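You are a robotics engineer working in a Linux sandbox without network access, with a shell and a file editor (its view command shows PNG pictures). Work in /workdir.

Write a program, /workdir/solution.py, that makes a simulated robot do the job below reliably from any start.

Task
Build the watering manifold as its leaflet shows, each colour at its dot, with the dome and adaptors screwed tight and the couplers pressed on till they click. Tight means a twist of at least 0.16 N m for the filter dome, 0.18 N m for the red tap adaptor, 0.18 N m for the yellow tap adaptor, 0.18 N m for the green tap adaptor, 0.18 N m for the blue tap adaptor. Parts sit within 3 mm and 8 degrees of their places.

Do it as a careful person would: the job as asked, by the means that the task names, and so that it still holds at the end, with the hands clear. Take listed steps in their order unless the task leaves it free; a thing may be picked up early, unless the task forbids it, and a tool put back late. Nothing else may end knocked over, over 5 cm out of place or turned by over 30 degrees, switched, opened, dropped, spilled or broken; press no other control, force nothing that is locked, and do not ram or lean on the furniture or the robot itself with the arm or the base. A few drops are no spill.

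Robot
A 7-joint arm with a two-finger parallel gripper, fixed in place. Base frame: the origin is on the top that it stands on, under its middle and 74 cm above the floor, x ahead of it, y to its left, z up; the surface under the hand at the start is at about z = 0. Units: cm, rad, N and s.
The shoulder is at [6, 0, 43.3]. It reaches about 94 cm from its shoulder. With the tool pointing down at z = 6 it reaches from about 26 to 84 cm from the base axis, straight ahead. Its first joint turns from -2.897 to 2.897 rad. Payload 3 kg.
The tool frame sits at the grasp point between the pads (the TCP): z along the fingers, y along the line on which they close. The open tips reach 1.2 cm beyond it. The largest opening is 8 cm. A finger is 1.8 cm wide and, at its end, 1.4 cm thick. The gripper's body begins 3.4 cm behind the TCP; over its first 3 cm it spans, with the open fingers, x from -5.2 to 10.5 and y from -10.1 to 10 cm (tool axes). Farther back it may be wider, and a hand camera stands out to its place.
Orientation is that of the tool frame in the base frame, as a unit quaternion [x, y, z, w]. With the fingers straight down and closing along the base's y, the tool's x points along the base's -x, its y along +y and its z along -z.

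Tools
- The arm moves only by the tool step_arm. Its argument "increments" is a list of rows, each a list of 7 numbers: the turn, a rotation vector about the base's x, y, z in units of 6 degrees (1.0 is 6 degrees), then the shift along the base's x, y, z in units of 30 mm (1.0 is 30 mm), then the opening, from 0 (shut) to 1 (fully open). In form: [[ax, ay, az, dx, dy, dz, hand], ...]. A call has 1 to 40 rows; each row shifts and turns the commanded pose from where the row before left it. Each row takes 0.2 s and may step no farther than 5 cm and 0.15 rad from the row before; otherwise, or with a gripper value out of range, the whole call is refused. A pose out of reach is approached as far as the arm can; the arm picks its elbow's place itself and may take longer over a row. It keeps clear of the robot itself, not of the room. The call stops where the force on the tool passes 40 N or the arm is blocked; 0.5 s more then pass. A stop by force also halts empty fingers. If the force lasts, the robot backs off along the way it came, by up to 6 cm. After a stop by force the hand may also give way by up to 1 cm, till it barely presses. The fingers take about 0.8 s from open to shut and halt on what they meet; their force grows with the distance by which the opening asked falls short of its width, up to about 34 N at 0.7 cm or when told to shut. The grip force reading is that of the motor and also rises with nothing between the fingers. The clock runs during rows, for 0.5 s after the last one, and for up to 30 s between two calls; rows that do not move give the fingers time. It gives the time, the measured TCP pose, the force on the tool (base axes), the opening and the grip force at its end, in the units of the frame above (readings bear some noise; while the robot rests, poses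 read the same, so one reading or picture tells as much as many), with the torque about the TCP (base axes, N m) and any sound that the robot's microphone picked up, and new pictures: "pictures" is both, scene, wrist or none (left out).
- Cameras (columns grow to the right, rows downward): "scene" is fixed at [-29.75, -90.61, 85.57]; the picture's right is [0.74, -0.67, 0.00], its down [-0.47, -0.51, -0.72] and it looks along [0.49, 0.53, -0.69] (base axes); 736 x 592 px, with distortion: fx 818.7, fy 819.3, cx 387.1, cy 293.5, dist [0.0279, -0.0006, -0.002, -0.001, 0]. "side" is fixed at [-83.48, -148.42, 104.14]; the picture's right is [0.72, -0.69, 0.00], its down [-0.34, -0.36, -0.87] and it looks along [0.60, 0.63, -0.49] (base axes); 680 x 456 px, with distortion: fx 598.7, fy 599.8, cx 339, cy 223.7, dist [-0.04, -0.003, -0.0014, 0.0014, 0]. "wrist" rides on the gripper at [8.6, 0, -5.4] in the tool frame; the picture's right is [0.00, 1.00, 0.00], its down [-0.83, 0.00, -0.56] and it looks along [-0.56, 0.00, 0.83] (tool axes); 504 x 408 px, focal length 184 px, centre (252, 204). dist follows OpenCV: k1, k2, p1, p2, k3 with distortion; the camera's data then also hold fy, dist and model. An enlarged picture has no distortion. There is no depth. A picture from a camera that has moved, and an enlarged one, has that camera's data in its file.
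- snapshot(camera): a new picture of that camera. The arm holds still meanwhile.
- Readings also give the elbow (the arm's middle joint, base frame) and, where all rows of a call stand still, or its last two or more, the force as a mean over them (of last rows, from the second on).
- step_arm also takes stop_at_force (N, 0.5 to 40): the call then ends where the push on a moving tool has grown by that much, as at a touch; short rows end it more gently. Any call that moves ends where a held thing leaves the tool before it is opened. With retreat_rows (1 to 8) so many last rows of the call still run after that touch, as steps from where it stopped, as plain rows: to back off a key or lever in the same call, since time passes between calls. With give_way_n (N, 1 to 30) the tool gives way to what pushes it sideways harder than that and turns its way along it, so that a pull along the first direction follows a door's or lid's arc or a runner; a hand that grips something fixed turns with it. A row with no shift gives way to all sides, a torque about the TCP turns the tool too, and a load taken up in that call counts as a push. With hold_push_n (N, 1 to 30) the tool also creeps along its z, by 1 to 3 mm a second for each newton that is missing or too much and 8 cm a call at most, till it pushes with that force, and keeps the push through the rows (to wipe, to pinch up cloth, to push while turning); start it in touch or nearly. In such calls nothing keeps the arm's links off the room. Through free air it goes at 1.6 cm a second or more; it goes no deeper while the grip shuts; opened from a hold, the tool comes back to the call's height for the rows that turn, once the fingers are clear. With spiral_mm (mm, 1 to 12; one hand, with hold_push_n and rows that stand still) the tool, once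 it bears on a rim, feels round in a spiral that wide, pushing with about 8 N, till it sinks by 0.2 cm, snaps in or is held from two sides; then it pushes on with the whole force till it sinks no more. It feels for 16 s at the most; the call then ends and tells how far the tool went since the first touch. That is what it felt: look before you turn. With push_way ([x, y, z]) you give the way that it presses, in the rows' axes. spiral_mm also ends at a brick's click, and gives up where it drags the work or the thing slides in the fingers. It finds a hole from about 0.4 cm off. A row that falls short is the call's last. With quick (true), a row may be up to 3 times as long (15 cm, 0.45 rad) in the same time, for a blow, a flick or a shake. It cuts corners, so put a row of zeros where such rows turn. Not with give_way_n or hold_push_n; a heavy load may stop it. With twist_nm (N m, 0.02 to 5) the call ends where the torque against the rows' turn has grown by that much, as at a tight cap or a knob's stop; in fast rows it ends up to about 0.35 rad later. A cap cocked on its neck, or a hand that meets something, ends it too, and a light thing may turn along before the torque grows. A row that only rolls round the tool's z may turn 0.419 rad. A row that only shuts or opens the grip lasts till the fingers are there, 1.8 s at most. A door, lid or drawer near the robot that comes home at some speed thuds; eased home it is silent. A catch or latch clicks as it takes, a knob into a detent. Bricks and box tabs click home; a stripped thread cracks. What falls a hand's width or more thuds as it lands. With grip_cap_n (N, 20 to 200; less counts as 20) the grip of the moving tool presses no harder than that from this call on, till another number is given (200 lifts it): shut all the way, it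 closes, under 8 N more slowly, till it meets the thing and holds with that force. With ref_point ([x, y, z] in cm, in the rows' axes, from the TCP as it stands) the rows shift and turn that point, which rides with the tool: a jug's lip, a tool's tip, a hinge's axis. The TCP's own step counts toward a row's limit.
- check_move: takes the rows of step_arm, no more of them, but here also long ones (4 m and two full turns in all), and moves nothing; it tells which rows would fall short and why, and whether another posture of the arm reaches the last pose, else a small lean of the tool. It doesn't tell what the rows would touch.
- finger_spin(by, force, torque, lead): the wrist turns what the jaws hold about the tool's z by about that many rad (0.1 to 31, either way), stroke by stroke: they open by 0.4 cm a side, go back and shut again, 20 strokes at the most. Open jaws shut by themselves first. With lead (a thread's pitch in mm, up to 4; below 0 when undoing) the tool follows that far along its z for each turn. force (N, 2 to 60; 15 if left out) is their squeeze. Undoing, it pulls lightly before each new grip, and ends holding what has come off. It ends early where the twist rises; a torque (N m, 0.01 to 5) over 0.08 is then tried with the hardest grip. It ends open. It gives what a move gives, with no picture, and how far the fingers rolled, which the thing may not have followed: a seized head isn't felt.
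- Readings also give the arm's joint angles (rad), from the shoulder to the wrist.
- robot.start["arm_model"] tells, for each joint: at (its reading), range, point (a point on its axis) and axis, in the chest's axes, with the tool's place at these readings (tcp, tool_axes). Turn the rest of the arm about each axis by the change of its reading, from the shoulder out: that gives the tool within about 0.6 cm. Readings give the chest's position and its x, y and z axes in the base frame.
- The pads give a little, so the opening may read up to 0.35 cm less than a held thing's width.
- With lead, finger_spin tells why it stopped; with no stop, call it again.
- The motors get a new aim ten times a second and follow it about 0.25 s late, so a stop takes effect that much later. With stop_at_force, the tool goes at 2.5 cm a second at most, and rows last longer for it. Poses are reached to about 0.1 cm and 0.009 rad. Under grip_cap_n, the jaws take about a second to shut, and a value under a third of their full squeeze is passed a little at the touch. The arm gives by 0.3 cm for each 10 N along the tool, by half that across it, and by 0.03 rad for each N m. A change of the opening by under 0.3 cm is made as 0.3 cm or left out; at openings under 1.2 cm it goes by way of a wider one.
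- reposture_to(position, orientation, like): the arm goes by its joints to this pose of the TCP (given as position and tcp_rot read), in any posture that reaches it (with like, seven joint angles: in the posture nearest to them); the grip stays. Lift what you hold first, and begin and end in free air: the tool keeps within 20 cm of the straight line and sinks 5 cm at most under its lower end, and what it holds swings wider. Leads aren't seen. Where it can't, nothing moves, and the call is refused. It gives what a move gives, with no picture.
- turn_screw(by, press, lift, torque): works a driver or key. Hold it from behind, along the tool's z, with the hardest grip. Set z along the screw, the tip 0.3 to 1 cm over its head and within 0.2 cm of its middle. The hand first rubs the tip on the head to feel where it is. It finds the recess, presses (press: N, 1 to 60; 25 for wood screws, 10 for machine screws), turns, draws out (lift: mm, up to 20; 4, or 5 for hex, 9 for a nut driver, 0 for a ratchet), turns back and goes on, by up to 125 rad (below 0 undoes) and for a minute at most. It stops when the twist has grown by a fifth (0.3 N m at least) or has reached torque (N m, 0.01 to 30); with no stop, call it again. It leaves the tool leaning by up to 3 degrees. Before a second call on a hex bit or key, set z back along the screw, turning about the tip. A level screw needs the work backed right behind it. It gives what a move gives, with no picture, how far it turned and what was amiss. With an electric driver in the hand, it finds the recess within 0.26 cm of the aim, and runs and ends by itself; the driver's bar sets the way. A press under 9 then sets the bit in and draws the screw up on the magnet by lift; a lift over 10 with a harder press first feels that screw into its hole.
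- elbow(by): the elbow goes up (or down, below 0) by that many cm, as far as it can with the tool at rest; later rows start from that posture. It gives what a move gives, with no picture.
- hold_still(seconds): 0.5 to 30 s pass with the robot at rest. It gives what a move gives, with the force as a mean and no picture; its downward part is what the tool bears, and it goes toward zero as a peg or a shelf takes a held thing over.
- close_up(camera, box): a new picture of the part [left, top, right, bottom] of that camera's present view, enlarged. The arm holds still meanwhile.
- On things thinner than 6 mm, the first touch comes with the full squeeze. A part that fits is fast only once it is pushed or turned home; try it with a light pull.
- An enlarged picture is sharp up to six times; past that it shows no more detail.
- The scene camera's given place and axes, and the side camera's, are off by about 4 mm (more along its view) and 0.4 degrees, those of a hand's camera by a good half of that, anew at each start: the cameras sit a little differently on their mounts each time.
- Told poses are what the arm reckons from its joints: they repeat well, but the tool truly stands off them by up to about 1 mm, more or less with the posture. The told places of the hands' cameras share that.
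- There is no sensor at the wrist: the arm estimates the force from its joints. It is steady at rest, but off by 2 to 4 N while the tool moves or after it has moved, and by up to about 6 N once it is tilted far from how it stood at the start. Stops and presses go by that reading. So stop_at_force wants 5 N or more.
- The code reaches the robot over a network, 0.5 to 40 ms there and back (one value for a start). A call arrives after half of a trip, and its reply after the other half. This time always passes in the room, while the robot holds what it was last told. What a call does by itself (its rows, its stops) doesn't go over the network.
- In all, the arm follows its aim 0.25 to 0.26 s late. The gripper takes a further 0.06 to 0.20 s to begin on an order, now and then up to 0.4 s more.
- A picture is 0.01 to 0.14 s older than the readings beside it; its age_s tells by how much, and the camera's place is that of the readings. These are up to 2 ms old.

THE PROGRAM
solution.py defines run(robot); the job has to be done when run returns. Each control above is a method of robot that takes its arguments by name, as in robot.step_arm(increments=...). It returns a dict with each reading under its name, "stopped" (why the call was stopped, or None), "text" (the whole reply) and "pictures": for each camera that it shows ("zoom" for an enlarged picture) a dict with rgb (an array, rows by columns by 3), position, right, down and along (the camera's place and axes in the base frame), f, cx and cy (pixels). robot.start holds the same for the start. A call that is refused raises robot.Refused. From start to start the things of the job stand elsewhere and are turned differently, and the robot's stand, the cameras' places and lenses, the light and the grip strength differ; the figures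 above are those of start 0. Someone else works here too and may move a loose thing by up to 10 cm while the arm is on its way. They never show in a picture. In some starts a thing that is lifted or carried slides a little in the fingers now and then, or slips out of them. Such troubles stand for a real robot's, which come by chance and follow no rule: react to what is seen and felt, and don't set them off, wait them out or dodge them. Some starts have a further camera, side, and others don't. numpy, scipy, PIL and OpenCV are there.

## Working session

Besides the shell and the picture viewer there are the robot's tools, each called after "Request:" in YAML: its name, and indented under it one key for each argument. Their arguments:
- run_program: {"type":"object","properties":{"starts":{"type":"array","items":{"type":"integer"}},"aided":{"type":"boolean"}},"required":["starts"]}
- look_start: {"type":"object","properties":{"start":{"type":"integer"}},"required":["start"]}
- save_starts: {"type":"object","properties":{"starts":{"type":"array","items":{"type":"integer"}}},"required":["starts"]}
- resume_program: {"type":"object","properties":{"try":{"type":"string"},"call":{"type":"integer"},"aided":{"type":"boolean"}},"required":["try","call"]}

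Start 0 reads:
time_s: 0.0
position: [43.75, -20.78, 29.37]
tcp_rot: [0.001, 1.0, 0.0, 0.0]
force: [0.0, 0.0, 0.0]
wrist_torque: [0.0, 0.0, 0.0]
width: 8.0
grasp_force: 0.1
joint angles: [-0.501, -0.117, -0.002, 2.609, 0.0, 0.649, -0.503]
elbow: [9.89, -2.21, 75.71]
chest position: [-0.0, 0.03, 43.3]
chest axes: [[1.0, -0.0004, 0.0], [0.0004, 1.0, 0.0], [0.0, 0.0, 1.0]]
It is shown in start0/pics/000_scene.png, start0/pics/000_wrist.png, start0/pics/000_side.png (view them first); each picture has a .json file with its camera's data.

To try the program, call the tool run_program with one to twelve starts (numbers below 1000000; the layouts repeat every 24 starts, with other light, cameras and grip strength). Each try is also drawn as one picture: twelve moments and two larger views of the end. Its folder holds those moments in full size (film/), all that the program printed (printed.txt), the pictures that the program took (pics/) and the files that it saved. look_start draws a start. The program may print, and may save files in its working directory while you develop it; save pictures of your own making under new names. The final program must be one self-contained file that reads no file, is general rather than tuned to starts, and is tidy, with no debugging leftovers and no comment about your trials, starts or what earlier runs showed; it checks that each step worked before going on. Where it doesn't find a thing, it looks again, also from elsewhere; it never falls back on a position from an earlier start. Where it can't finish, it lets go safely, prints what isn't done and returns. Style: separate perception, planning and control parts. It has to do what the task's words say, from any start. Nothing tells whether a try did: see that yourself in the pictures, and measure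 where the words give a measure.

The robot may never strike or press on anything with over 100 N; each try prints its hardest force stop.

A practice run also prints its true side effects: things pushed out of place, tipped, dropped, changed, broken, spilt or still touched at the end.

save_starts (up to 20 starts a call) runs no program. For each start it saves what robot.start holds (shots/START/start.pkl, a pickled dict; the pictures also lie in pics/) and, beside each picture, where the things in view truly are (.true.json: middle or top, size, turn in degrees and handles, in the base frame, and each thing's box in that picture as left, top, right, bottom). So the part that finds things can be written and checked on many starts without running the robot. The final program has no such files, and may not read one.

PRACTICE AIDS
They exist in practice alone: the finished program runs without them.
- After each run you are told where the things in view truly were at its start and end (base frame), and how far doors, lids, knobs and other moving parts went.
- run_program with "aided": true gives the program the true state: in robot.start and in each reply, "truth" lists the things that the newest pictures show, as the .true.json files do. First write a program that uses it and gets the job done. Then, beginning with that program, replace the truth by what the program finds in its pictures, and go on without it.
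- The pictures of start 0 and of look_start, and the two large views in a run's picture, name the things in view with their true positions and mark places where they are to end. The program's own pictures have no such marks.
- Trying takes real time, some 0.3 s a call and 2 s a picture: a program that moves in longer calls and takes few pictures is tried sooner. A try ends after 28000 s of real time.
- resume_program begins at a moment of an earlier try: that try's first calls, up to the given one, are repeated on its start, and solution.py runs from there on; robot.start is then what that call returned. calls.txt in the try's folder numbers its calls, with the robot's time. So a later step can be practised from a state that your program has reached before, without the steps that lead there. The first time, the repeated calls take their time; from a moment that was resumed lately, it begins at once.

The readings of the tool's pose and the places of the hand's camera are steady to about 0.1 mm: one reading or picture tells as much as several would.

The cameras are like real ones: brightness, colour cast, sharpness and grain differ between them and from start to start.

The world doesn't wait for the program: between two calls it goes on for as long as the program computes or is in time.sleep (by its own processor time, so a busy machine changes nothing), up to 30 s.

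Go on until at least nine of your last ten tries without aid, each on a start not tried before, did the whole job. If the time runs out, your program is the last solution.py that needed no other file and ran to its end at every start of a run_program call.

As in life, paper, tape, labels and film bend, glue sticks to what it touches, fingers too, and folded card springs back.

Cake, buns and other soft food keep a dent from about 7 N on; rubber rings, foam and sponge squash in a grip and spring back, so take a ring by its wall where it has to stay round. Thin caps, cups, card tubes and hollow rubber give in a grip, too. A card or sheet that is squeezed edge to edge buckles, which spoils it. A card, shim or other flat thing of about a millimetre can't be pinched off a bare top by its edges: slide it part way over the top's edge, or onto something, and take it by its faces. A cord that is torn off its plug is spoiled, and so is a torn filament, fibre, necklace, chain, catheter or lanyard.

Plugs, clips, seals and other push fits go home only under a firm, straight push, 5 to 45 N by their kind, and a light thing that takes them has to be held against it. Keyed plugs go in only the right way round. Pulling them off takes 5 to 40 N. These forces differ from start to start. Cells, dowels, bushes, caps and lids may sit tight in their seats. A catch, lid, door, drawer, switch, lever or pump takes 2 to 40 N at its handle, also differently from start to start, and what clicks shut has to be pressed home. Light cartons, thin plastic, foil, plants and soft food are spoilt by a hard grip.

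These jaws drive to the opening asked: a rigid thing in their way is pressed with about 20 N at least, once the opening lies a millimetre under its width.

```bash
cd /workdir; ls -laR . | head -50; cat start0/pics/*.json; nproc; free -g; python3 -c "import numpy, scipy, cv2, PIL; print(numpy.__version__, scipy.__version__, cv2.__version__, PIL.__version__)"; pip list 2>/dev/null
```

```text
.:
total 16
drwxr-xr-x  4 agent agent 4096 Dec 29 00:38 .
drwxr-xr-x 22 root  root  4096 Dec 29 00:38 ..
drwxr-xr-x  2 agent agent 4096 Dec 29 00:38 pics
drwxr-xr-x  3 agent agent 4096 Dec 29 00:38 start0

./pics:
total 8
drwxr-xr-x 2 agent agent 4096 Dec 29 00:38 .
drwxr-xr-x 4 agent agent 4096 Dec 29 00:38 ..

./start0:
total 12
drwxr-xr-x 3 agent agent 4096 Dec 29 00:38 .
drwxr-xr-x 4 agent agent 4096 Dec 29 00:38 ..
drwxr-xr-x 2 agent agent 4096 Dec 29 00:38 pics

./start0/pics:
total 1320
drwxr-xr-x 2 agent agent   4096 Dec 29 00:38 .
drwxr-xr-x 3 agent agent   4096 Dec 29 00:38 ..
-rw-r--r-- 1 agent agent    274 Jan  1  1970 000_scene.json
-rw-r--r-- 1 agent agent 593271 Jan  1  1970 000_scene.png
-rw-r--r-- 1 agent agent    274 Jan  1  1970 000_side.json
-rw-r--r-- 1 agent agent 452344 Jan  1  1970 000_side.png
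-rw-r--r-- 1 agent agent    193 Jan  1  1970 000_wrist.json
-rw-r--r-- 1 agent agent 279658 Jan  1  1970 000_wrist.png
{"position": [-29.75, -90.61, 85.57], "right": [0.738, -0.6748, 0.0], "down": [-0.4688, -0.5127, -0.7192], "along": [0.4853, 0.5308, -0.6948], "f": 818.7, "cx": 387.1, "cy": 293.5, "fy": 819.3, "dist": [0.0279, -0.0006, -0.002, -0.001, 0], "model": "radial", "age_s": 0.109}{"position": [-83.48, -148.42, 104.14], "right": [0.7248, -0.6889, 0.0], "down": [-0.3407, -0.3585, -0.8692], "along": [0.5988, 0.63, -0.4945], "f": 598.7, "cx": 339.0, "cy": 223.7, "fy": 599.8, "dist": [-0.04, -0.003, -0.0014, 0.0014, 0], "model": "radial", "age_s": 0.082}{"position": [35.12, -20.77, 34.85], "right": [-0.0004, 1.0, 0.0003], "down": [0.8272, 0.0002, 0.5619], "along": [0.5619, 0.0005, -0.8272], "f": 183.7, "cx": 252.0, "cy": 204.0, "age_s": 0.044}2
               total        used        free      shared  buff/cache   available
Mem:               3           0           3           0           0           3
Swap:              0           0           0
2.3.5 1.16.1 4.12.0 12.3.0
```

View /workdir/start0/pics/000_scene.png

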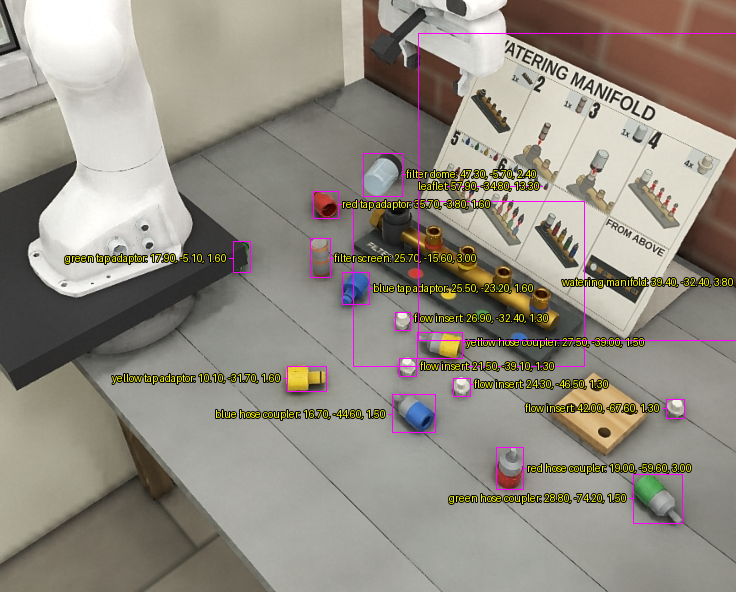

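View /workdir/start0/pics/000_wrist.png

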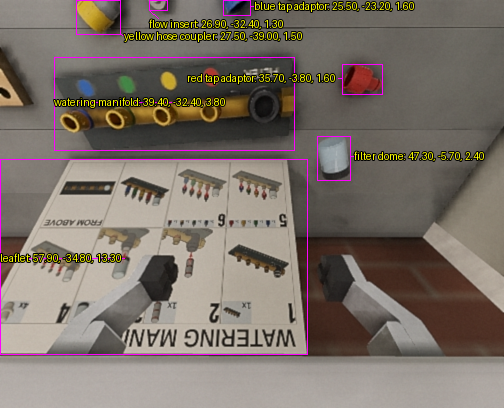

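View /workdir/start0/pics/000_side.png

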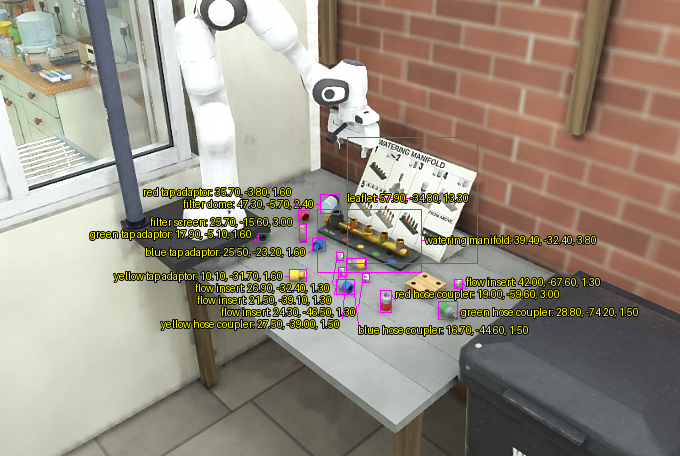

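Request:
save_starts:
  starts: [0,1,2,3,4,5,6,7,8,9,10,11]

```text
shots/0: start.pkl, pics/000_scene.true.json, pics/000_wrist.true.json, pics/000_side.true.json
shots/1: start.pkl, pics/000_scene.true.json, pics/000_wrist.true.json, pics/000_side.true.json
shots/2: start.pkl, pics/000_scene.true.json, pics/000_wrist.true.json, pics/000_side.true.json
shots/3: start.pkl, pics/000_scene.true.json, pics/000_wrist.true.json, pics/000_side.true.json
shots/4: start.pkl, pics/000_scene.true.json, pics/000_wrist.true.json, pics/000_side.true.json
shots/5: start.pkl, pics/000_scene.true.json, pics/000_wrist.true.json, pics/000_side.true.json
shots/6: start.pkl, pics/000_scene.true.json, pics/000_wrist.true.json, pics/000_side.true.json
shots/7: start.pkl, pics/000_scene.true.json, pics/000_wrist.true.json, pics/000_side.true.json
shots/8: start.pkl, pics/000_scene.true.json, pics/000_wrist.true.json, pics/000_side.true.json
shots/9: start.pkl, pics/000_scene.true.json, pics/000_wrist.true.json, pics/000_side.true.json
shots/10: start.pkl, pics/000_scene.true.json, pics/000_wrist.true.json, pics/000_side.true.json
shots/11: start.pkl, pics/000_scene.true.json, pics/000_wrist.true.json, pics/000_side.true.json
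```

```bash
cd /workdir; cat > solution.py <<'EOF'
import numpy as np, pickle
from PIL import Image
def run(robot):
    s = robot.start
    for k,v in s.items():
        if k not in ('pictures',):
            print(k, ':', v)
    print([m for m in dir(robot) if not m.startswith('_')])
    for cam,p in s['pictures'].items():
        print(cam, {k:(v if k!='rgb' else v.shape) for k,v in p.items()})
    boxes = [[430,30,740,340],[450,50,570,170],[520,70,640,190],[580,90,700,210],[620,110,736,230],[430,130,550,250],[490,160,610,280],[560,200,680,320],[350,190,470,290],[440,230,590,370],[540,360,700,460],[280,140,420,320],[270,300,480,440],[480,430,700,530]]
    for i,b in enumerate(boxes):
        b=[b[0],b[1],min(b[2],736),b[3]]
        r = robot.close_up(camera='scene', box=b)
        if i==0: print({k:v for k,v in r.items() if k!='pictures'}, {k:(v if k!='rgb' else v.shape) for k,v in r['pictures']['zoom'].items()})
EOF
```

```text
(no output)
```

Request:
run_program:
  starts: [0]
  aided: true

```text
start 0: the program ran to its end; ended at 0 s after 14 calls; force stops 0; side effects: none; picture: runs/002_start0/film.png
truly, at the start (base frame, cm): watering manifold middle [39.4, -32.4, 3.8], turned -86.0 degrees; filter screen middle [25.7, -15.6, 3.0], turned 25.0 degrees; flow insert middle [26.9, -32.4, 1.3], turned 58.0 degrees; flow insert middle [21.5, -39.1, 1.3], turned 56.0 degrees; flow insert middle [24.3, -46.5, 1.3], turned 107.0 degrees; flow insert middle [42.0, -67.6, 1.3], turned -173.0 degrees; filter dome middle [47.3, -5.7, 2.4], turned -158.0 degrees; red tap adaptor middle [35.7, -3.8, 1.6], turned 82.0 degrees; red hose coupler middle [19.0, -59.6, 3.0], turned 155.0 degrees; yellow tap adaptor middle [10.1, -31.7, 1.6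], turned -35.0 degrees; yellow hose coupler middle [27.5, -39.0, 1.5], turned 120.0 degrees; green tap adaptor middle [17.9, -5.1, 1.6], turned 34.0 degrees; green hose coupler middle [28.8, -74.2, 1.5], turned -102.0 degrees; blue tap adaptor middle [25.5, -23.2, 1.6], turned -151.0 degrees; blue hose coupler middle [16.7, -44.6, 1.5], turned 91.0 degrees; leaflet middle [57.9, -34.8, 13.3], turned -90.0 degrees
truly, at the end (base frame, cm): watering manifold middle [39.4, -32.4, 3.8], turned -86.0 degrees; filter screen middle [25.7, -15.6, 3.0], turned 25.0 degrees; flow insert middle [26.9, -32.4, 1.3], turned 58.0 degrees; flow insert middle [21.5, -39.1, 1.3], turned 56.0 degrees; flow insert middle [24.3, -46.5, 1.3], turned 107.0 degrees; flow insert middle [42.0, -67.6, 1.3], turned -173.0 degrees; filter dome middle [47.3, -5.7, 2.4], turned -158.0 degrees; red tap adaptor middle [35.7, -3.8, 1.6], turned 82.0 degrees; red hose coupler middle [19.0, -59.6, 3.0], turned 155.0 degrees; yellow tap adaptor middle [10.1, -31.7, 1.6], turned -35.0 degrees; yellow hose coupler middle [27.5, -39.0, 1.5], turned 120.0 degrees; green tap adaptor middle [17.9, -5.1, 1.6], turned 34.0 degrees; green hose coupler middle [28.8, -74.2, 1.5], turned -102.0 degrees; blue tap adaptor middle [25.5, -23.2, 1.6], turned -151.0 degrees; blue hose coupler middle [16.7, -44.6, 1.5], turned 91.0 degrees; leaflet middle [57.9, -34.8, 13.3], turned -90.0 degrees
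x and cy of its own', '1.91 times; it has an f, cx and cy of its own': '', 'truth': [{'name': 'watering manifold', 'centre': [39.4, -32.4, 3.8], 'size': [36.0, 11.0, 7.5], 'yaw': -86.0, 'tilt': 0, 'foot_top_z': [0.0, 7.5]}, {'name': 'filter screen', 'centre': [25.7, -15.6, 3.0], 'size': [2.5, 2.5, 6.0], 'yaw': 25.0, 'tilt': 0, 'foot_top_z': [0.0, 6.0]}, {'name': 'flow insert', 'centre': [26.9, -32.4, 1.3], 'size': [2.2, 2.2, 2.5], 'yaw': 58.0, 'tilt': 0, 'foot_top_z': [0.0, 2.5]}, {'name': 'flow insert', 'centre': [21.5, -39.1, 1.3], 'size': [2.2, 2.2, 2.5], 'yaw': 56.0, 'tilt': 0, 'foot_top_z': [0.0, 2.5]}, {'name': 'flow insert', 'centre': [24.3, -46.5, 1.3], 'size': [2.2, 2.2, 2.5], 'yaw': 107.0, 'tilt': 0, 'foot_top_z': [0.0, 2.5]}, {'name': 'flow insert', 'centre': [42.0, -67.6, 1.3], 'size': [2.2, 2.2, 2.5], 'yaw': -173.0, 'tilt': 0, 'foot_top_z': [0.0, 2.5]}, {'name': 'filter dome', 'centre': [47.3, -5.7, 2.4], 'size': [4.8, 4.8, 6.4], 'yaw': -158.0, 'tilt': 90, 'foot_top_z': [0.0, 4.8]}, {'name': 'red tap adaptor', 'centre': [35.7, -3.8, 1.6], 'size': [3.2, 3.2, 5.0], 'yaw': 82.0, 'tilt': 90, 'foot_top_z': [0.0, 3.2]}, {'name': 'red hose coupler', 'centre': [19.0, -59.6, 3.0], 'size': [3.0, 3.0, 6.0], 'yaw': 155.0, 'tilt': 0, 'foot_top_z': [0.0, 6.0]}, {'name': 'yellow tap adaptor', 'centre': [10.1, -31.7, 1.6], 'size': [3.2, 3.2, 5.0], 'yaw': -35.0, 'tilt': 90, 'foot_top_z': [0.0, 3.2]}, {'name': 'yellow hose coupler', 'centre': [27.5, -39.0, 1.5], 'size': [3.0, 3.0, 6.0], 'yaw': 120.0, 'tilt': 90, 'foot_top_z': [0.0, 3.0]}, {'name': 'green tap adaptor', 'centre': [17.9, -5.1, 1.6], 'size': [3.2, 3.2, 5.0], 'yaw': 34.0, 'tilt': 90, 'foot_top_z': [0.0, 3.2]}, {'name': 'green hose coupler', 'centre': [28.8, -74.2, 1.5], 'size': [3.0, 3.0, 6.0], 'yaw': -102.0, 'tilt':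 90, 'foot_top_z': [0.0, 3.0]}, {'name': 'blue tap adaptor', 'centre': [25.5, -23.2, 1.6], 'size': [3.2, 3.2, 5.0], 'yaw': -151.0, 'tilt': 90, 'foot_top_z': [0.0, 3.2]}, {'name': 'blue hose coupler', 'centre': [16.7, -44.6, 1.5], 'size': [3.0, 3.0, 6.0], 'yaw': 91.0, 'tilt': 90, 'foot_top_z': [0.0, 3.0]}, {'name': 'leaflet', 'centre': [57.9, -34.8, 13.3], 'size': [42.0, 19.3, 26.5], 'yaw': -90.0, 'tilt': 0, 'foot_top_z': [0.0, 26.5]}]} {'position': array([-29.75, -90.61,  85.57]), 'right': array([ 0.738 , -0.6748,  0.    ]), 'down': array([-0.4688, -0.5127, -0.7192]), 'along': array([ 0.4853,  0.5308, -0.6948]), 'f': 1561.8, 'cx': -3.1, 'cy': 499.8, 'age_s': 0.082, 'rgb': (589, 736, 3)}
```

```bash
cd /workdir; ls -R runs | head -80; cut -c1-1500 runs/002_start0/printed.txt; cat runs/002_start0/calls.txt; cat shots/0/pics/000_scene.true.json | head -c 3000
```

```text
runs:
002_start0

runs/002_start0:
calls.txt
film
film.png
pics
printed.txt
solution.py

runs/002_start0/film:
00_0s.png
01_0s.png
02_0s.png
03_0s.png
04_0s.png
05_0s.png
06_0s.png
07_0s.png
08_0s.png
09_0s.png
10_0s.png
11_0s.png

runs/002_start0/pics:
000_scene.json
000_scene.png
000_side.json
000_side.png
000_wrist.json
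000_wrist.png
001_zoom.json
001_zoom.png
002_zoom.json
002_zoom.png
003_zoom.json
003_zoom.png
004_zoom.json
004_zoom.png
005_zoom.json
005_zoom.png
006_zoom.json
006_zoom.png
007_zoom.json
007_zoom.png
008_zoom.json
008_zoom.png
009_zoom.json
009_zoom.png
010_zoom.json
010_zoom.png
011_zoom.json
011_zoom.png
012_zoom.json
012_zoom.png
013_zoom.json
013_zoom.png
014_zoom.json
014_zoom.png
stopped : None
text : time_s: 0.0
position: [43.75, -20.78, 29.37]
tcp_rot: [0.001, 1.0, 0.0, 0.0]
force: [0.0, 0.0, 0.0]
wrist_torque: [0.0, 0.0, 0.0]
width: 8.0
grasp_force: 0.1
joint angles: [-0.501, -0.117, -0.002, 2.609, 0.0, 0.649, -0.503]
elbow: [9.89, -2.21, 75.71]
chest position: [-0.0, 0.03, 43.3]
chest axes: [[1.0, -0.0004, 0.0], [0.0004, 1.0, 0.0], [0.0, 0.0, 1.0]]
time_s : 0.0
position : [43.75, -20.78, 29.37]
tcp_rot : [0.001, 1.0, 0.0, 0.0]
force : [0.0, 0.0, 0.0]
wrist_torque : [0.0, 0.0, 0.0]
width : 8.0
grasp_force : 0.1
joint angles : [-0.501, -0.117, -0.002, 2.609, 0.0, 0.649, -0.503]
elbow : [9.89, -2.21, 75.71]
chest position : [-0.0, 0.03, 43.3]
chest axes : [[1.0, -0.0004, 0.0], [0.0004, 1.0, 0.0], [0.0, 0.0, 1.0]]
truth : [{'name': 'watering manifold', 'centre': [39.4, -32.4, 3.8], 'size': [36.0, 11.0, 7.5], 'yaw': -86.0, 'tilt': 0, 'foot_top_z': [0.0, 7.5]}, {'name': 'filter screen', 'centre': [25.7, -15.6, 3.0], 'size': [2.5, 2.5, 6.0], 'yaw': 25.0, 'tilt': 0, 'foot_top_z': [0.0, 6.0]}, {'name': 'flow insert', 'centre': [26.9, -32.4, 1.3], 'size': [2.2, 2.2, 2.5], 'yaw': 58.0, 'tilt': 0, 'foot_top_z': [0.0, 2.5]}, {'name': 'flow insert', 'centre': [21.5, -39.1, 1.3], 'size': [2.2, 2.2, 2.5], 'yaw': 56.0, 'tilt': 0, 'foot_top_z': [0.0, 2.5]}, {'name': 'flow insert', 'centre': [24.3, -46.5, 1.3], 'size': [2.2, 2.2, 2.5], 'yaw': 107.0, 'tilt': 0, 'foot_top_z': [0.0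, 2.5]}, {'name': 'flow insert', 'centre': [42.0, -67.6, 1.3], 'size': [2.2, 2.2, 2.5], 'yaw': -173.0, 'tilt': 0, 'foot_top_z': [0.0, 2.5]}, {'name': 'filter dome', 'centre': [47.3, -5.7, 2.4], 'size': [4.8, 4.8, 6.4], 'yaw': -158.0, 'tilt': 90, 'foot_top_z': [0.0, 4.8]}, {'name': 'red tap adaptor', 'centre': [35.7, -3.8, 1.6], 'size': [3.2, 3.2, 5.0], 'yaw': 82.0, 'tilt': 90, 'foot_top_z': [0.0, 3.2]}, {'name': 'red hose coupler', 'centre': [19.0, -59.6, 3.0], 'size': [3.0, 3.0, 6.0], 'yaw': 155.0, 'tilt': 0, 'foot_top_z': [0.0, 6.0]}, {'name': 'yellow tap adaptor', 'centre': [10.1, -31.7, 1.6], 'size': [3.2, 3.2, 5.0], 'yaw': -35.0, 'tilt': 90, 'foot_top_z': [0.0, 3.2]}, {'name': 'yellow hose coupler', 'centre': [27.5, -39.0, 1.5], 'size': [3.0, 3.0, 6.0], 'yaw': 120.0, 'tilt': 90, 'foot_top_z': [0.0, 3.0]}, {'name': 'green 
arm_model : {'at': [-0.50143, -0.11781, -0.00122, 2.60962, -0.00035, 0.64926, -0.50178], 'range': [[-2.86234, 2.86234], [-1.72788, 1.72788], [-2.86234, 2.86234], [0.10472, 3.03687], [-2.86234, 2.86234], [-0.57596, 3.12414], [-3.64774, 2.07694]], 'point': [[6.0, 0.0, 0.0], [6.0, 0.0, 0.0], [2.75, 1.78, 31.38], [9.92, -2.16, 32.35], [36.04, -16.51, 6.77], [36.04, -16.51, 6.77], [43.76, -20.75, -3.93]], 'axis': [[0.0, 0.0, 1.0], [0.4807, 0.8769, 0.0], [-0.103, 0.0565, 0.9931], [0.4817, 0.8763, 0.0001], [0.5302, -0.2913, -0.7963], [0.4815, 0.8764, 0.0], [0.0004, -0.0002, -1.0]], 'slides': [False, False, False, False, False, False, False], 'tcp': [43.76, -20.76, -13.93], 'tool_axes': [[-1.0, 0.0005, -0.0004], [0.0005, 1.0, -0.0002], [0.0004, -0.0002, -1.0]]}
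['Refused', 'start']
scene {'position': array([-29.75, -90.61,  85.57]), 'right': array([ 0.738 , -0.6748,  0.    ]), 'down': array([-0.4688, -0.5127, -0.7192]), 'along': array([ 0.4853,  0.5308, -0.6948]), 'f': 818.7, 'cx': 387.1, 'cy': 293.5, 'fy': 819.3, 'dist': array([ 0.0279, -0.0006, -0.002 , -0.001 ,  0.    ]), 'model': 'radial', 'age_s': 0.109, 'rgb': (592, 736, 3)}
wrist {'position': array([ 35.12, -20.77,  34.85]), 'right': array([-4.e-04,  1.e+00,  3.e-04]), 'down': array([8.272e-01, 2.000e-04, 5.619e-01]), 'along': array([ 5.619e-01,  5.000e-04, -8.272e-01]), 'f': 183.7, 'cx': 252.0, 'cy': 204.0, 'age_s': 0.044, 'rgb': (408, 504, 3)}
side {'position': array([ -83.48, -148.42,  104.14]), 'right': array([ 0.7248, -0.6889,  0.    ]), 'down': array([-0.3407, -0.3585, -0.8692]), 'along': array([ 0.5988,  0.63  , -0.4945]), 'f': 598.7, 'cx': 339.0, 'cy': 223.7, 'fy': 599.8, 'dist': array([-0.04  , -0.003 , -0.0014,  0.0014,  0.    ]), 'model': 'radial', 'age_s': 0.082, 'rgb': (456, 680, 3)}
{'stopped': None, 'text': '1.91 times; it has an f, cx and cy of its own', '1.91 times; it has an f, cx and cy of its own': '', 'truth': [{'name': 'watering manifold', 'centre': [39.4, -32.4, 3.8], 'size': [36.0, 11.0, 7.5], 'yaw': -86.0, 'tilt': 0, 'foot_top_z': [0.0, 7.5]}, {'name': 'filter screen', 'centre': [25.7, -15.6, 3.0], 'size': [2.5, 2.5, 6.0], 'yaw': 25.0, 'tilt': 0, 'foot_top_z': [0.0, 6.0]}, {'name': 'flow insert', 'centre': [26.9, -32.4, 1.3], 'size': [2.2, 2.2, 2.5], 'yaw': 58.0, 'tilt': 0, 'foot_top_z': [0.0, 2.5]}, {'name': 'flow insert', 'centre': [21.5, -39.1, 1.3], 'size': [2.2, 2.2, 2.5], 'yaw': 56.0, 'tilt': 0, 'foot_top_z': [0.0, 2.5]}, {'name': 'flow insert', 'centre': [24.3, -46.5, 1.3], 'size': [2.2, 2.2, 2.5], 'yaw': 107.0, 'tilt': 0, 'foot_top_z': [0.0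, 2.5]}, {'name': 'flow insert', 'centre': [42.0, -67.6, 1.3], 'size': [2.2, 2.2, 2.5], 'yaw': -173.0, 'tilt': 0, 'foot_top_z': [0.0, 2.5]}, {'name': 'filter dome', 'centre': [47.3, -5.7, 2.4], 'size': [4.8, 4.8, 6.4], 'yaw': -158.0, 'tilt': 90, 'foot_top_z': [0.0, 4.8]}, {'name': 'red tap adaptor', 'centre': [35.7, -3.8, 1.6], 'size': [3.2, 3.2, 5.0], 'yaw': 82.0, 'tilt': 90, 'foot_top_z': [0.0, 3.2]}, {'name': 'red hose coupler', 'centre': [19.0, -59.6, 3.0], 'size': [3.0, 3.0, 6.0], 'yaw': 155.0, 'tilt': 0, 'foot_top_z': [0.0, 6.0]}, {'name': 'yellow tap adaptor', 'centre': [10.1, -31.7, 1.6], 'size': [3.2, 3.2, 5.0], 'yaw': -35.0, 'tilt': 90, 'foot_top_z': [0.0, 3.2]}, {'name': 'yellow hose coupl
1 0.0 s close_up
2 0.1 s close_up
3 0.1 s close_up
4 0.1 s close_up
5 0.1 s close_up
6 0.2 s close_up
7 0.2 s close_up
8 0.2 s close_up
9 0.3 s close_up
10 0.3 s close_up
11 0.3 s close_up
12 0.3 s close_up
13 0.4 s close_up
14 0.4 s close_up
{"time_s": 0.0, "things": [{"name": "watering manifold", "centre": [39.4, -32.4, 3.8], "size": [36.0, 11.0, 7.5], "yaw": -86.0, "tilt": 0, "foot_top_z": [0.0, 7.5], "box": [353, 201, 584, 366]}, {"name": "filter screen", "centre": [25.7, -15.6, 3.0], "size": [2.5, 2.5, 6.0], "yaw": 25.0, "tilt": 0, "foot_top_z": [0.0, 6.0], "box": [310, 238, 330, 277]}, {"name": "flow insert", "centre": [26.9, -32.4, 1.3], "size": [2.2, 2.2, 2.5], "yaw": 58.0, "tilt": 0, "foot_top_z": [0.0, 2.5], "box": [395, 312, 410, 330]}, {"name": "flow insert", "centre": [21.5, -39.1, 1.3], "size": [2.2, 2.2, 2.5], "yaw": 56.0, "tilt": 0, "foot_top_z": [0.0, 2.5], "box": [399, 358, 416, 376]}, {"name": "flow insert", "centre": [24.3, -46.5, 1.3], "size": [2.2, 2.2, 2.5], "yaw": 107.0, "tilt": 0, "foot_top_z": [0.0, 2.5], "box": [453, 378, 470, 396]}, {"name": "flow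 insert", "centre": [42.0, -67.6, 1.3], "size": [2.2, 2.2, 2.5], "yaw": -173.0, "tilt": 0, "foot_top_z": [0.0, 2.5], "box": [666, 399, 684, 418]}, {"name": "filter dome", "centre": [47.3, -5.7, 2.4], "size": [4.8, 4.8, 6.4], "yaw": -158.0, "tilt": 90, "foot_top_z": [0.0, 4.8], "box": [363, 153, 402, 196]}, {"name": "red tap adaptor", "centre": [35.7, -3.8, 1.6], "size": [3.2, 3.2, 5.0], "yaw": 82.0, "tilt": 90, "foot_top_z": [0.0, 3.2], "box": [313, 191, 338, 218]}, {"name": "red hose coupler", "centre": [19.0, -59.6, 3.0], "size": [3.0, 3.0, 6.0], "yaw": 155.0, "tilt": 0, "foot_top_z": [0.0, 6.0], "box": [496, 447, 523, 489]}, {"name": "yellow tap adaptor", "centre": [10.1, -31.7, 1.6], "size": [3.2, 3.2, 5.0], "yaw": -35.0, "tilt": 90, "foot_top_z": [0.0, 3.2], "box": [287, 366, 326, 391]}, {"name": "yellow hose coupler", "centre": [27.5, -39.0, 1.5], "size": [3.0, 3.0, 6.0], "yaw": 120.0, "tilt": 90, "foot_top_z": [0.0, 3.0], "box": [417, 332, 462, 358]}, {"name": "green tap adaptor", "centre": [17.9, -5.1, 1.6], "size": [3.2, 3.2, 5.0], "yaw": 34.0, "tilt": 90, "foot_top_z": [0.0, 3.2], "box": [233, 241, 250, 272]}, {"name": "green hose coupler", "centre": [28.8, -74.2, 1.5], "size": [3.0, 3.0, 6.0], "yaw": -102.0, "tilt": 90, "foot_top_z": [0.0, 3.0], "box": [633, 474, 682, 523]}, {"name": "blue tap adaptor", "centre": [25.5, -23.2, 1.6], "size": [3.2, 3.2, 5.0], "yaw": -151.0, "tilt": 90, "foot_top_z": [0.0, 3.2], "box": [342, 272, 369, 304]}, {"name": "blue hose coupler", "centre": [16.7, -44.6, 1.5], "size": [3.0, 3.0, 6.0], "yaw": 91.0, "tilt": 90, "foot_top_z": [0.0, 3.0], "box": [392, 394, 435, 432]}, {"name": "leaflet", "centre": [57.9, -34.8, 13.3], "size": [42.0, 19.3, 26.5], "yaw": -90.0, "tilt": 0, "foot_top_z": [0.0, 26.5], "box": [418, 33, 740, 340]}]}
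```

View /workdir/runs/002_start0/pics/001_zoom.png

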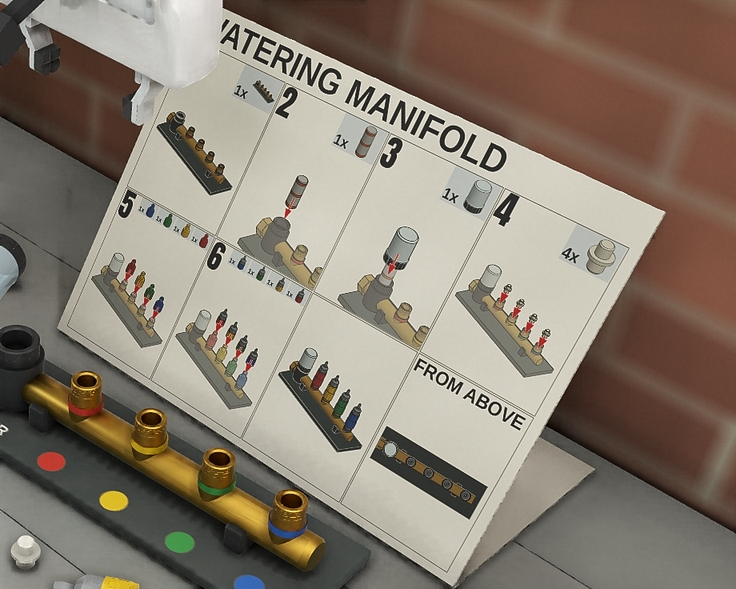

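View /workdir/runs/002_start0/pics/003_zoom.png

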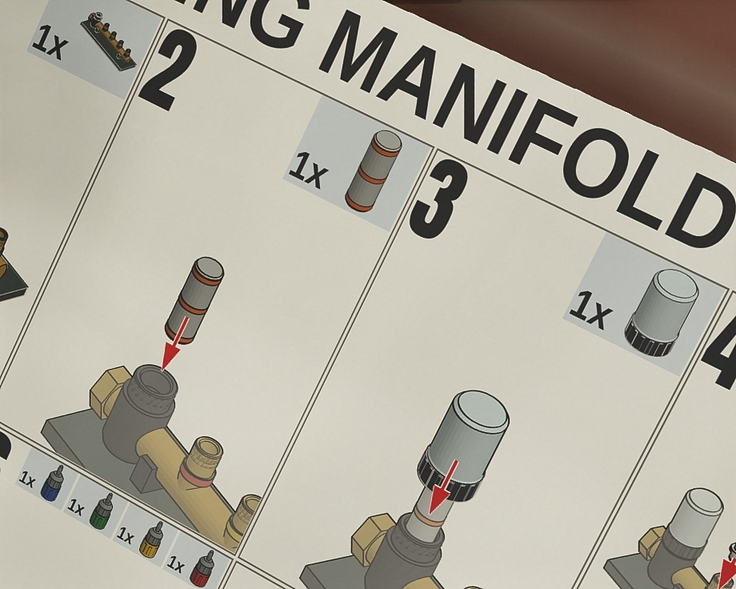

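View /workdir/runs/002_start0/pics/004_zoom.png

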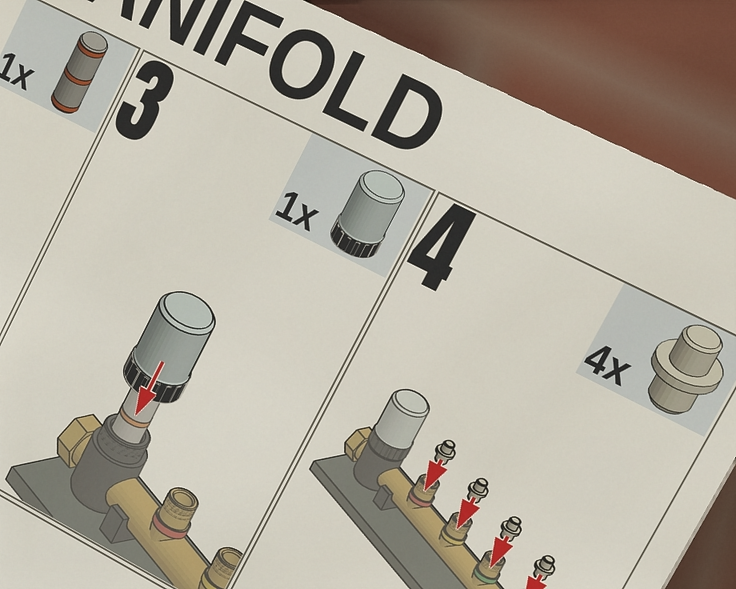

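View /workdir/runs/002_start0/pics/005_zoom.png

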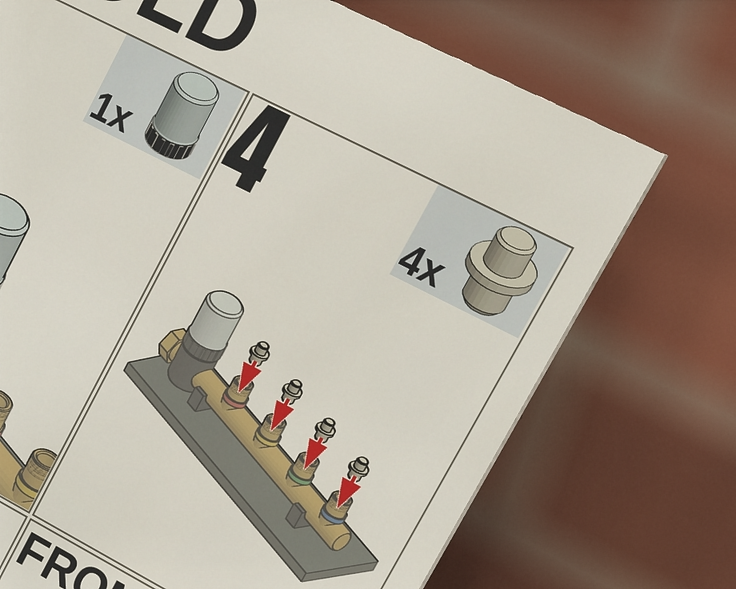

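View /workdir/runs/002_start0/pics/006_zoom.png

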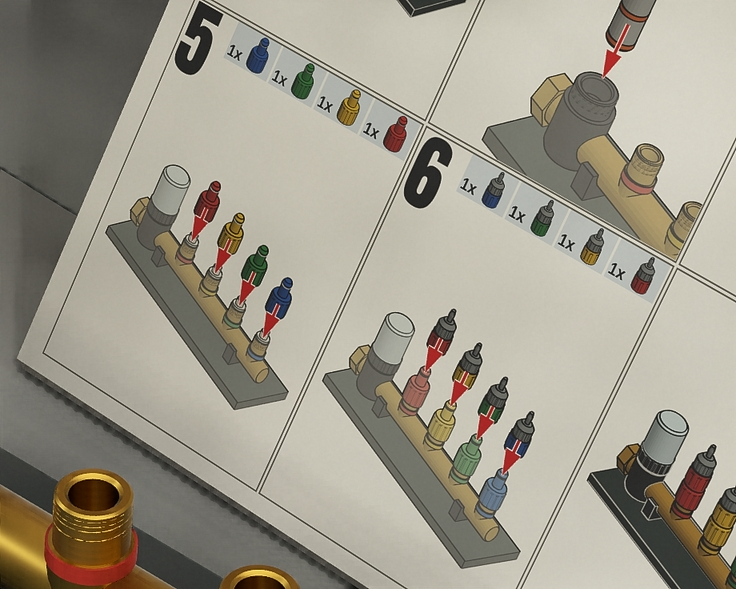

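View /workdir/runs/002_start0/pics/009_zoom.png

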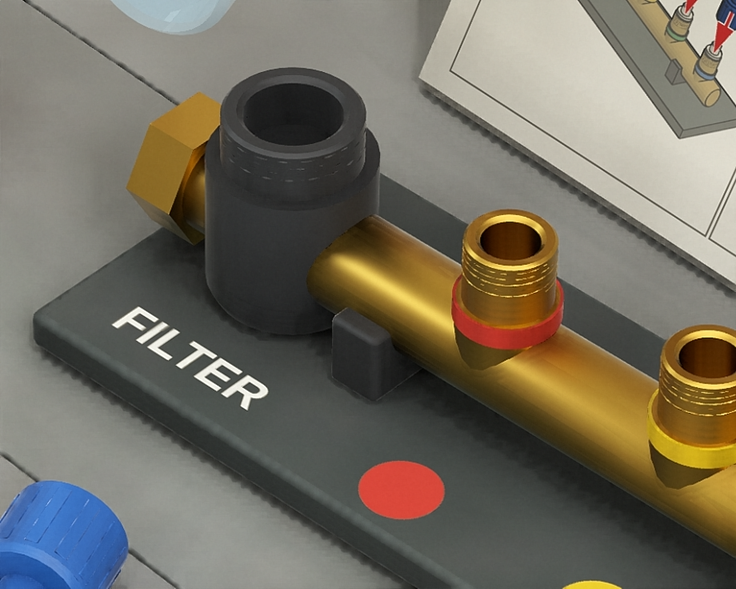

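View /workdir/runs/002_start0/pics/011_zoom.png

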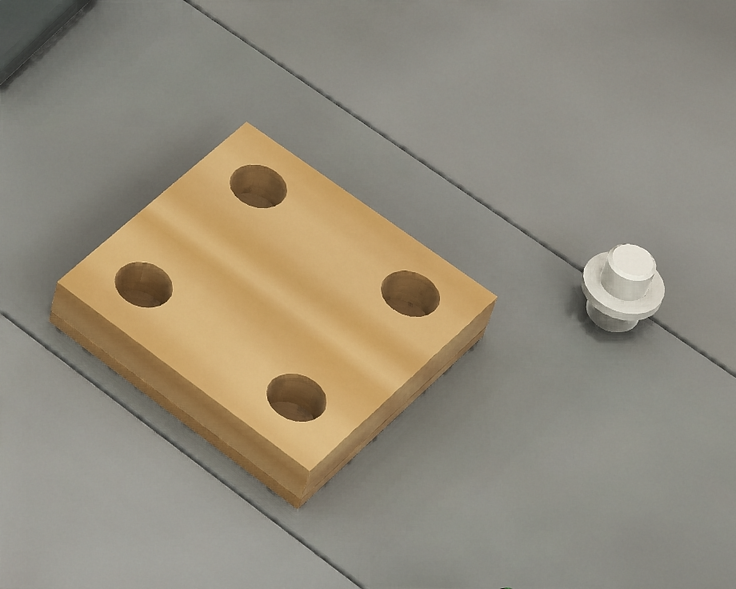

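View /workdir/runs/002_start0/pics/012_zoom.png

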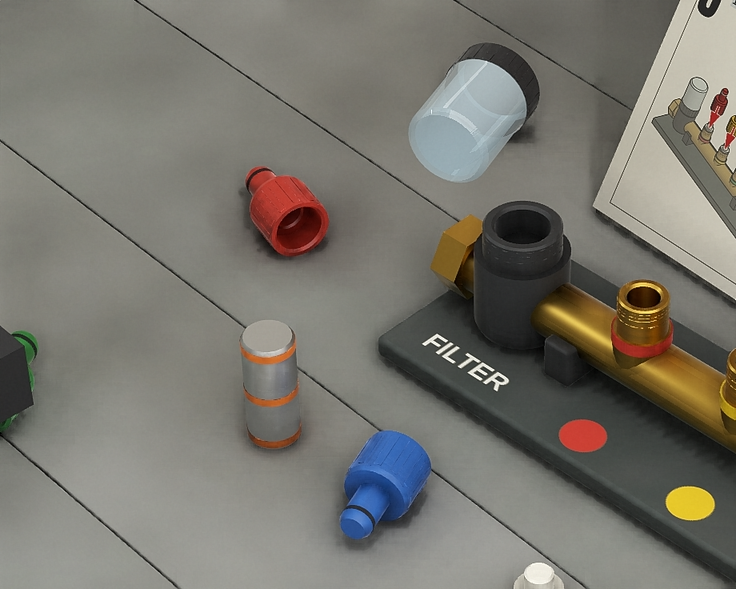

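View /workdir/runs/002_start0/pics/013_zoom.png

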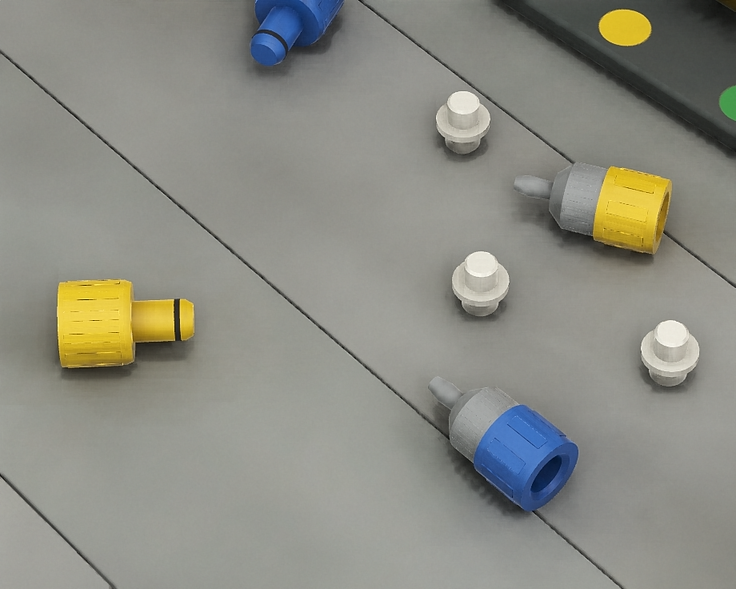

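Request:
save_starts:
  starts: [12,13]

```text
shots/12: start.pkl, pics/000_scene.true.json, pics/000_wrist.true.json, pics/000_side.true.json
shots/13: start.pkl, pics/000_scene.true.json, pics/000_wrist.true.json, pics/000_side.true.json
```

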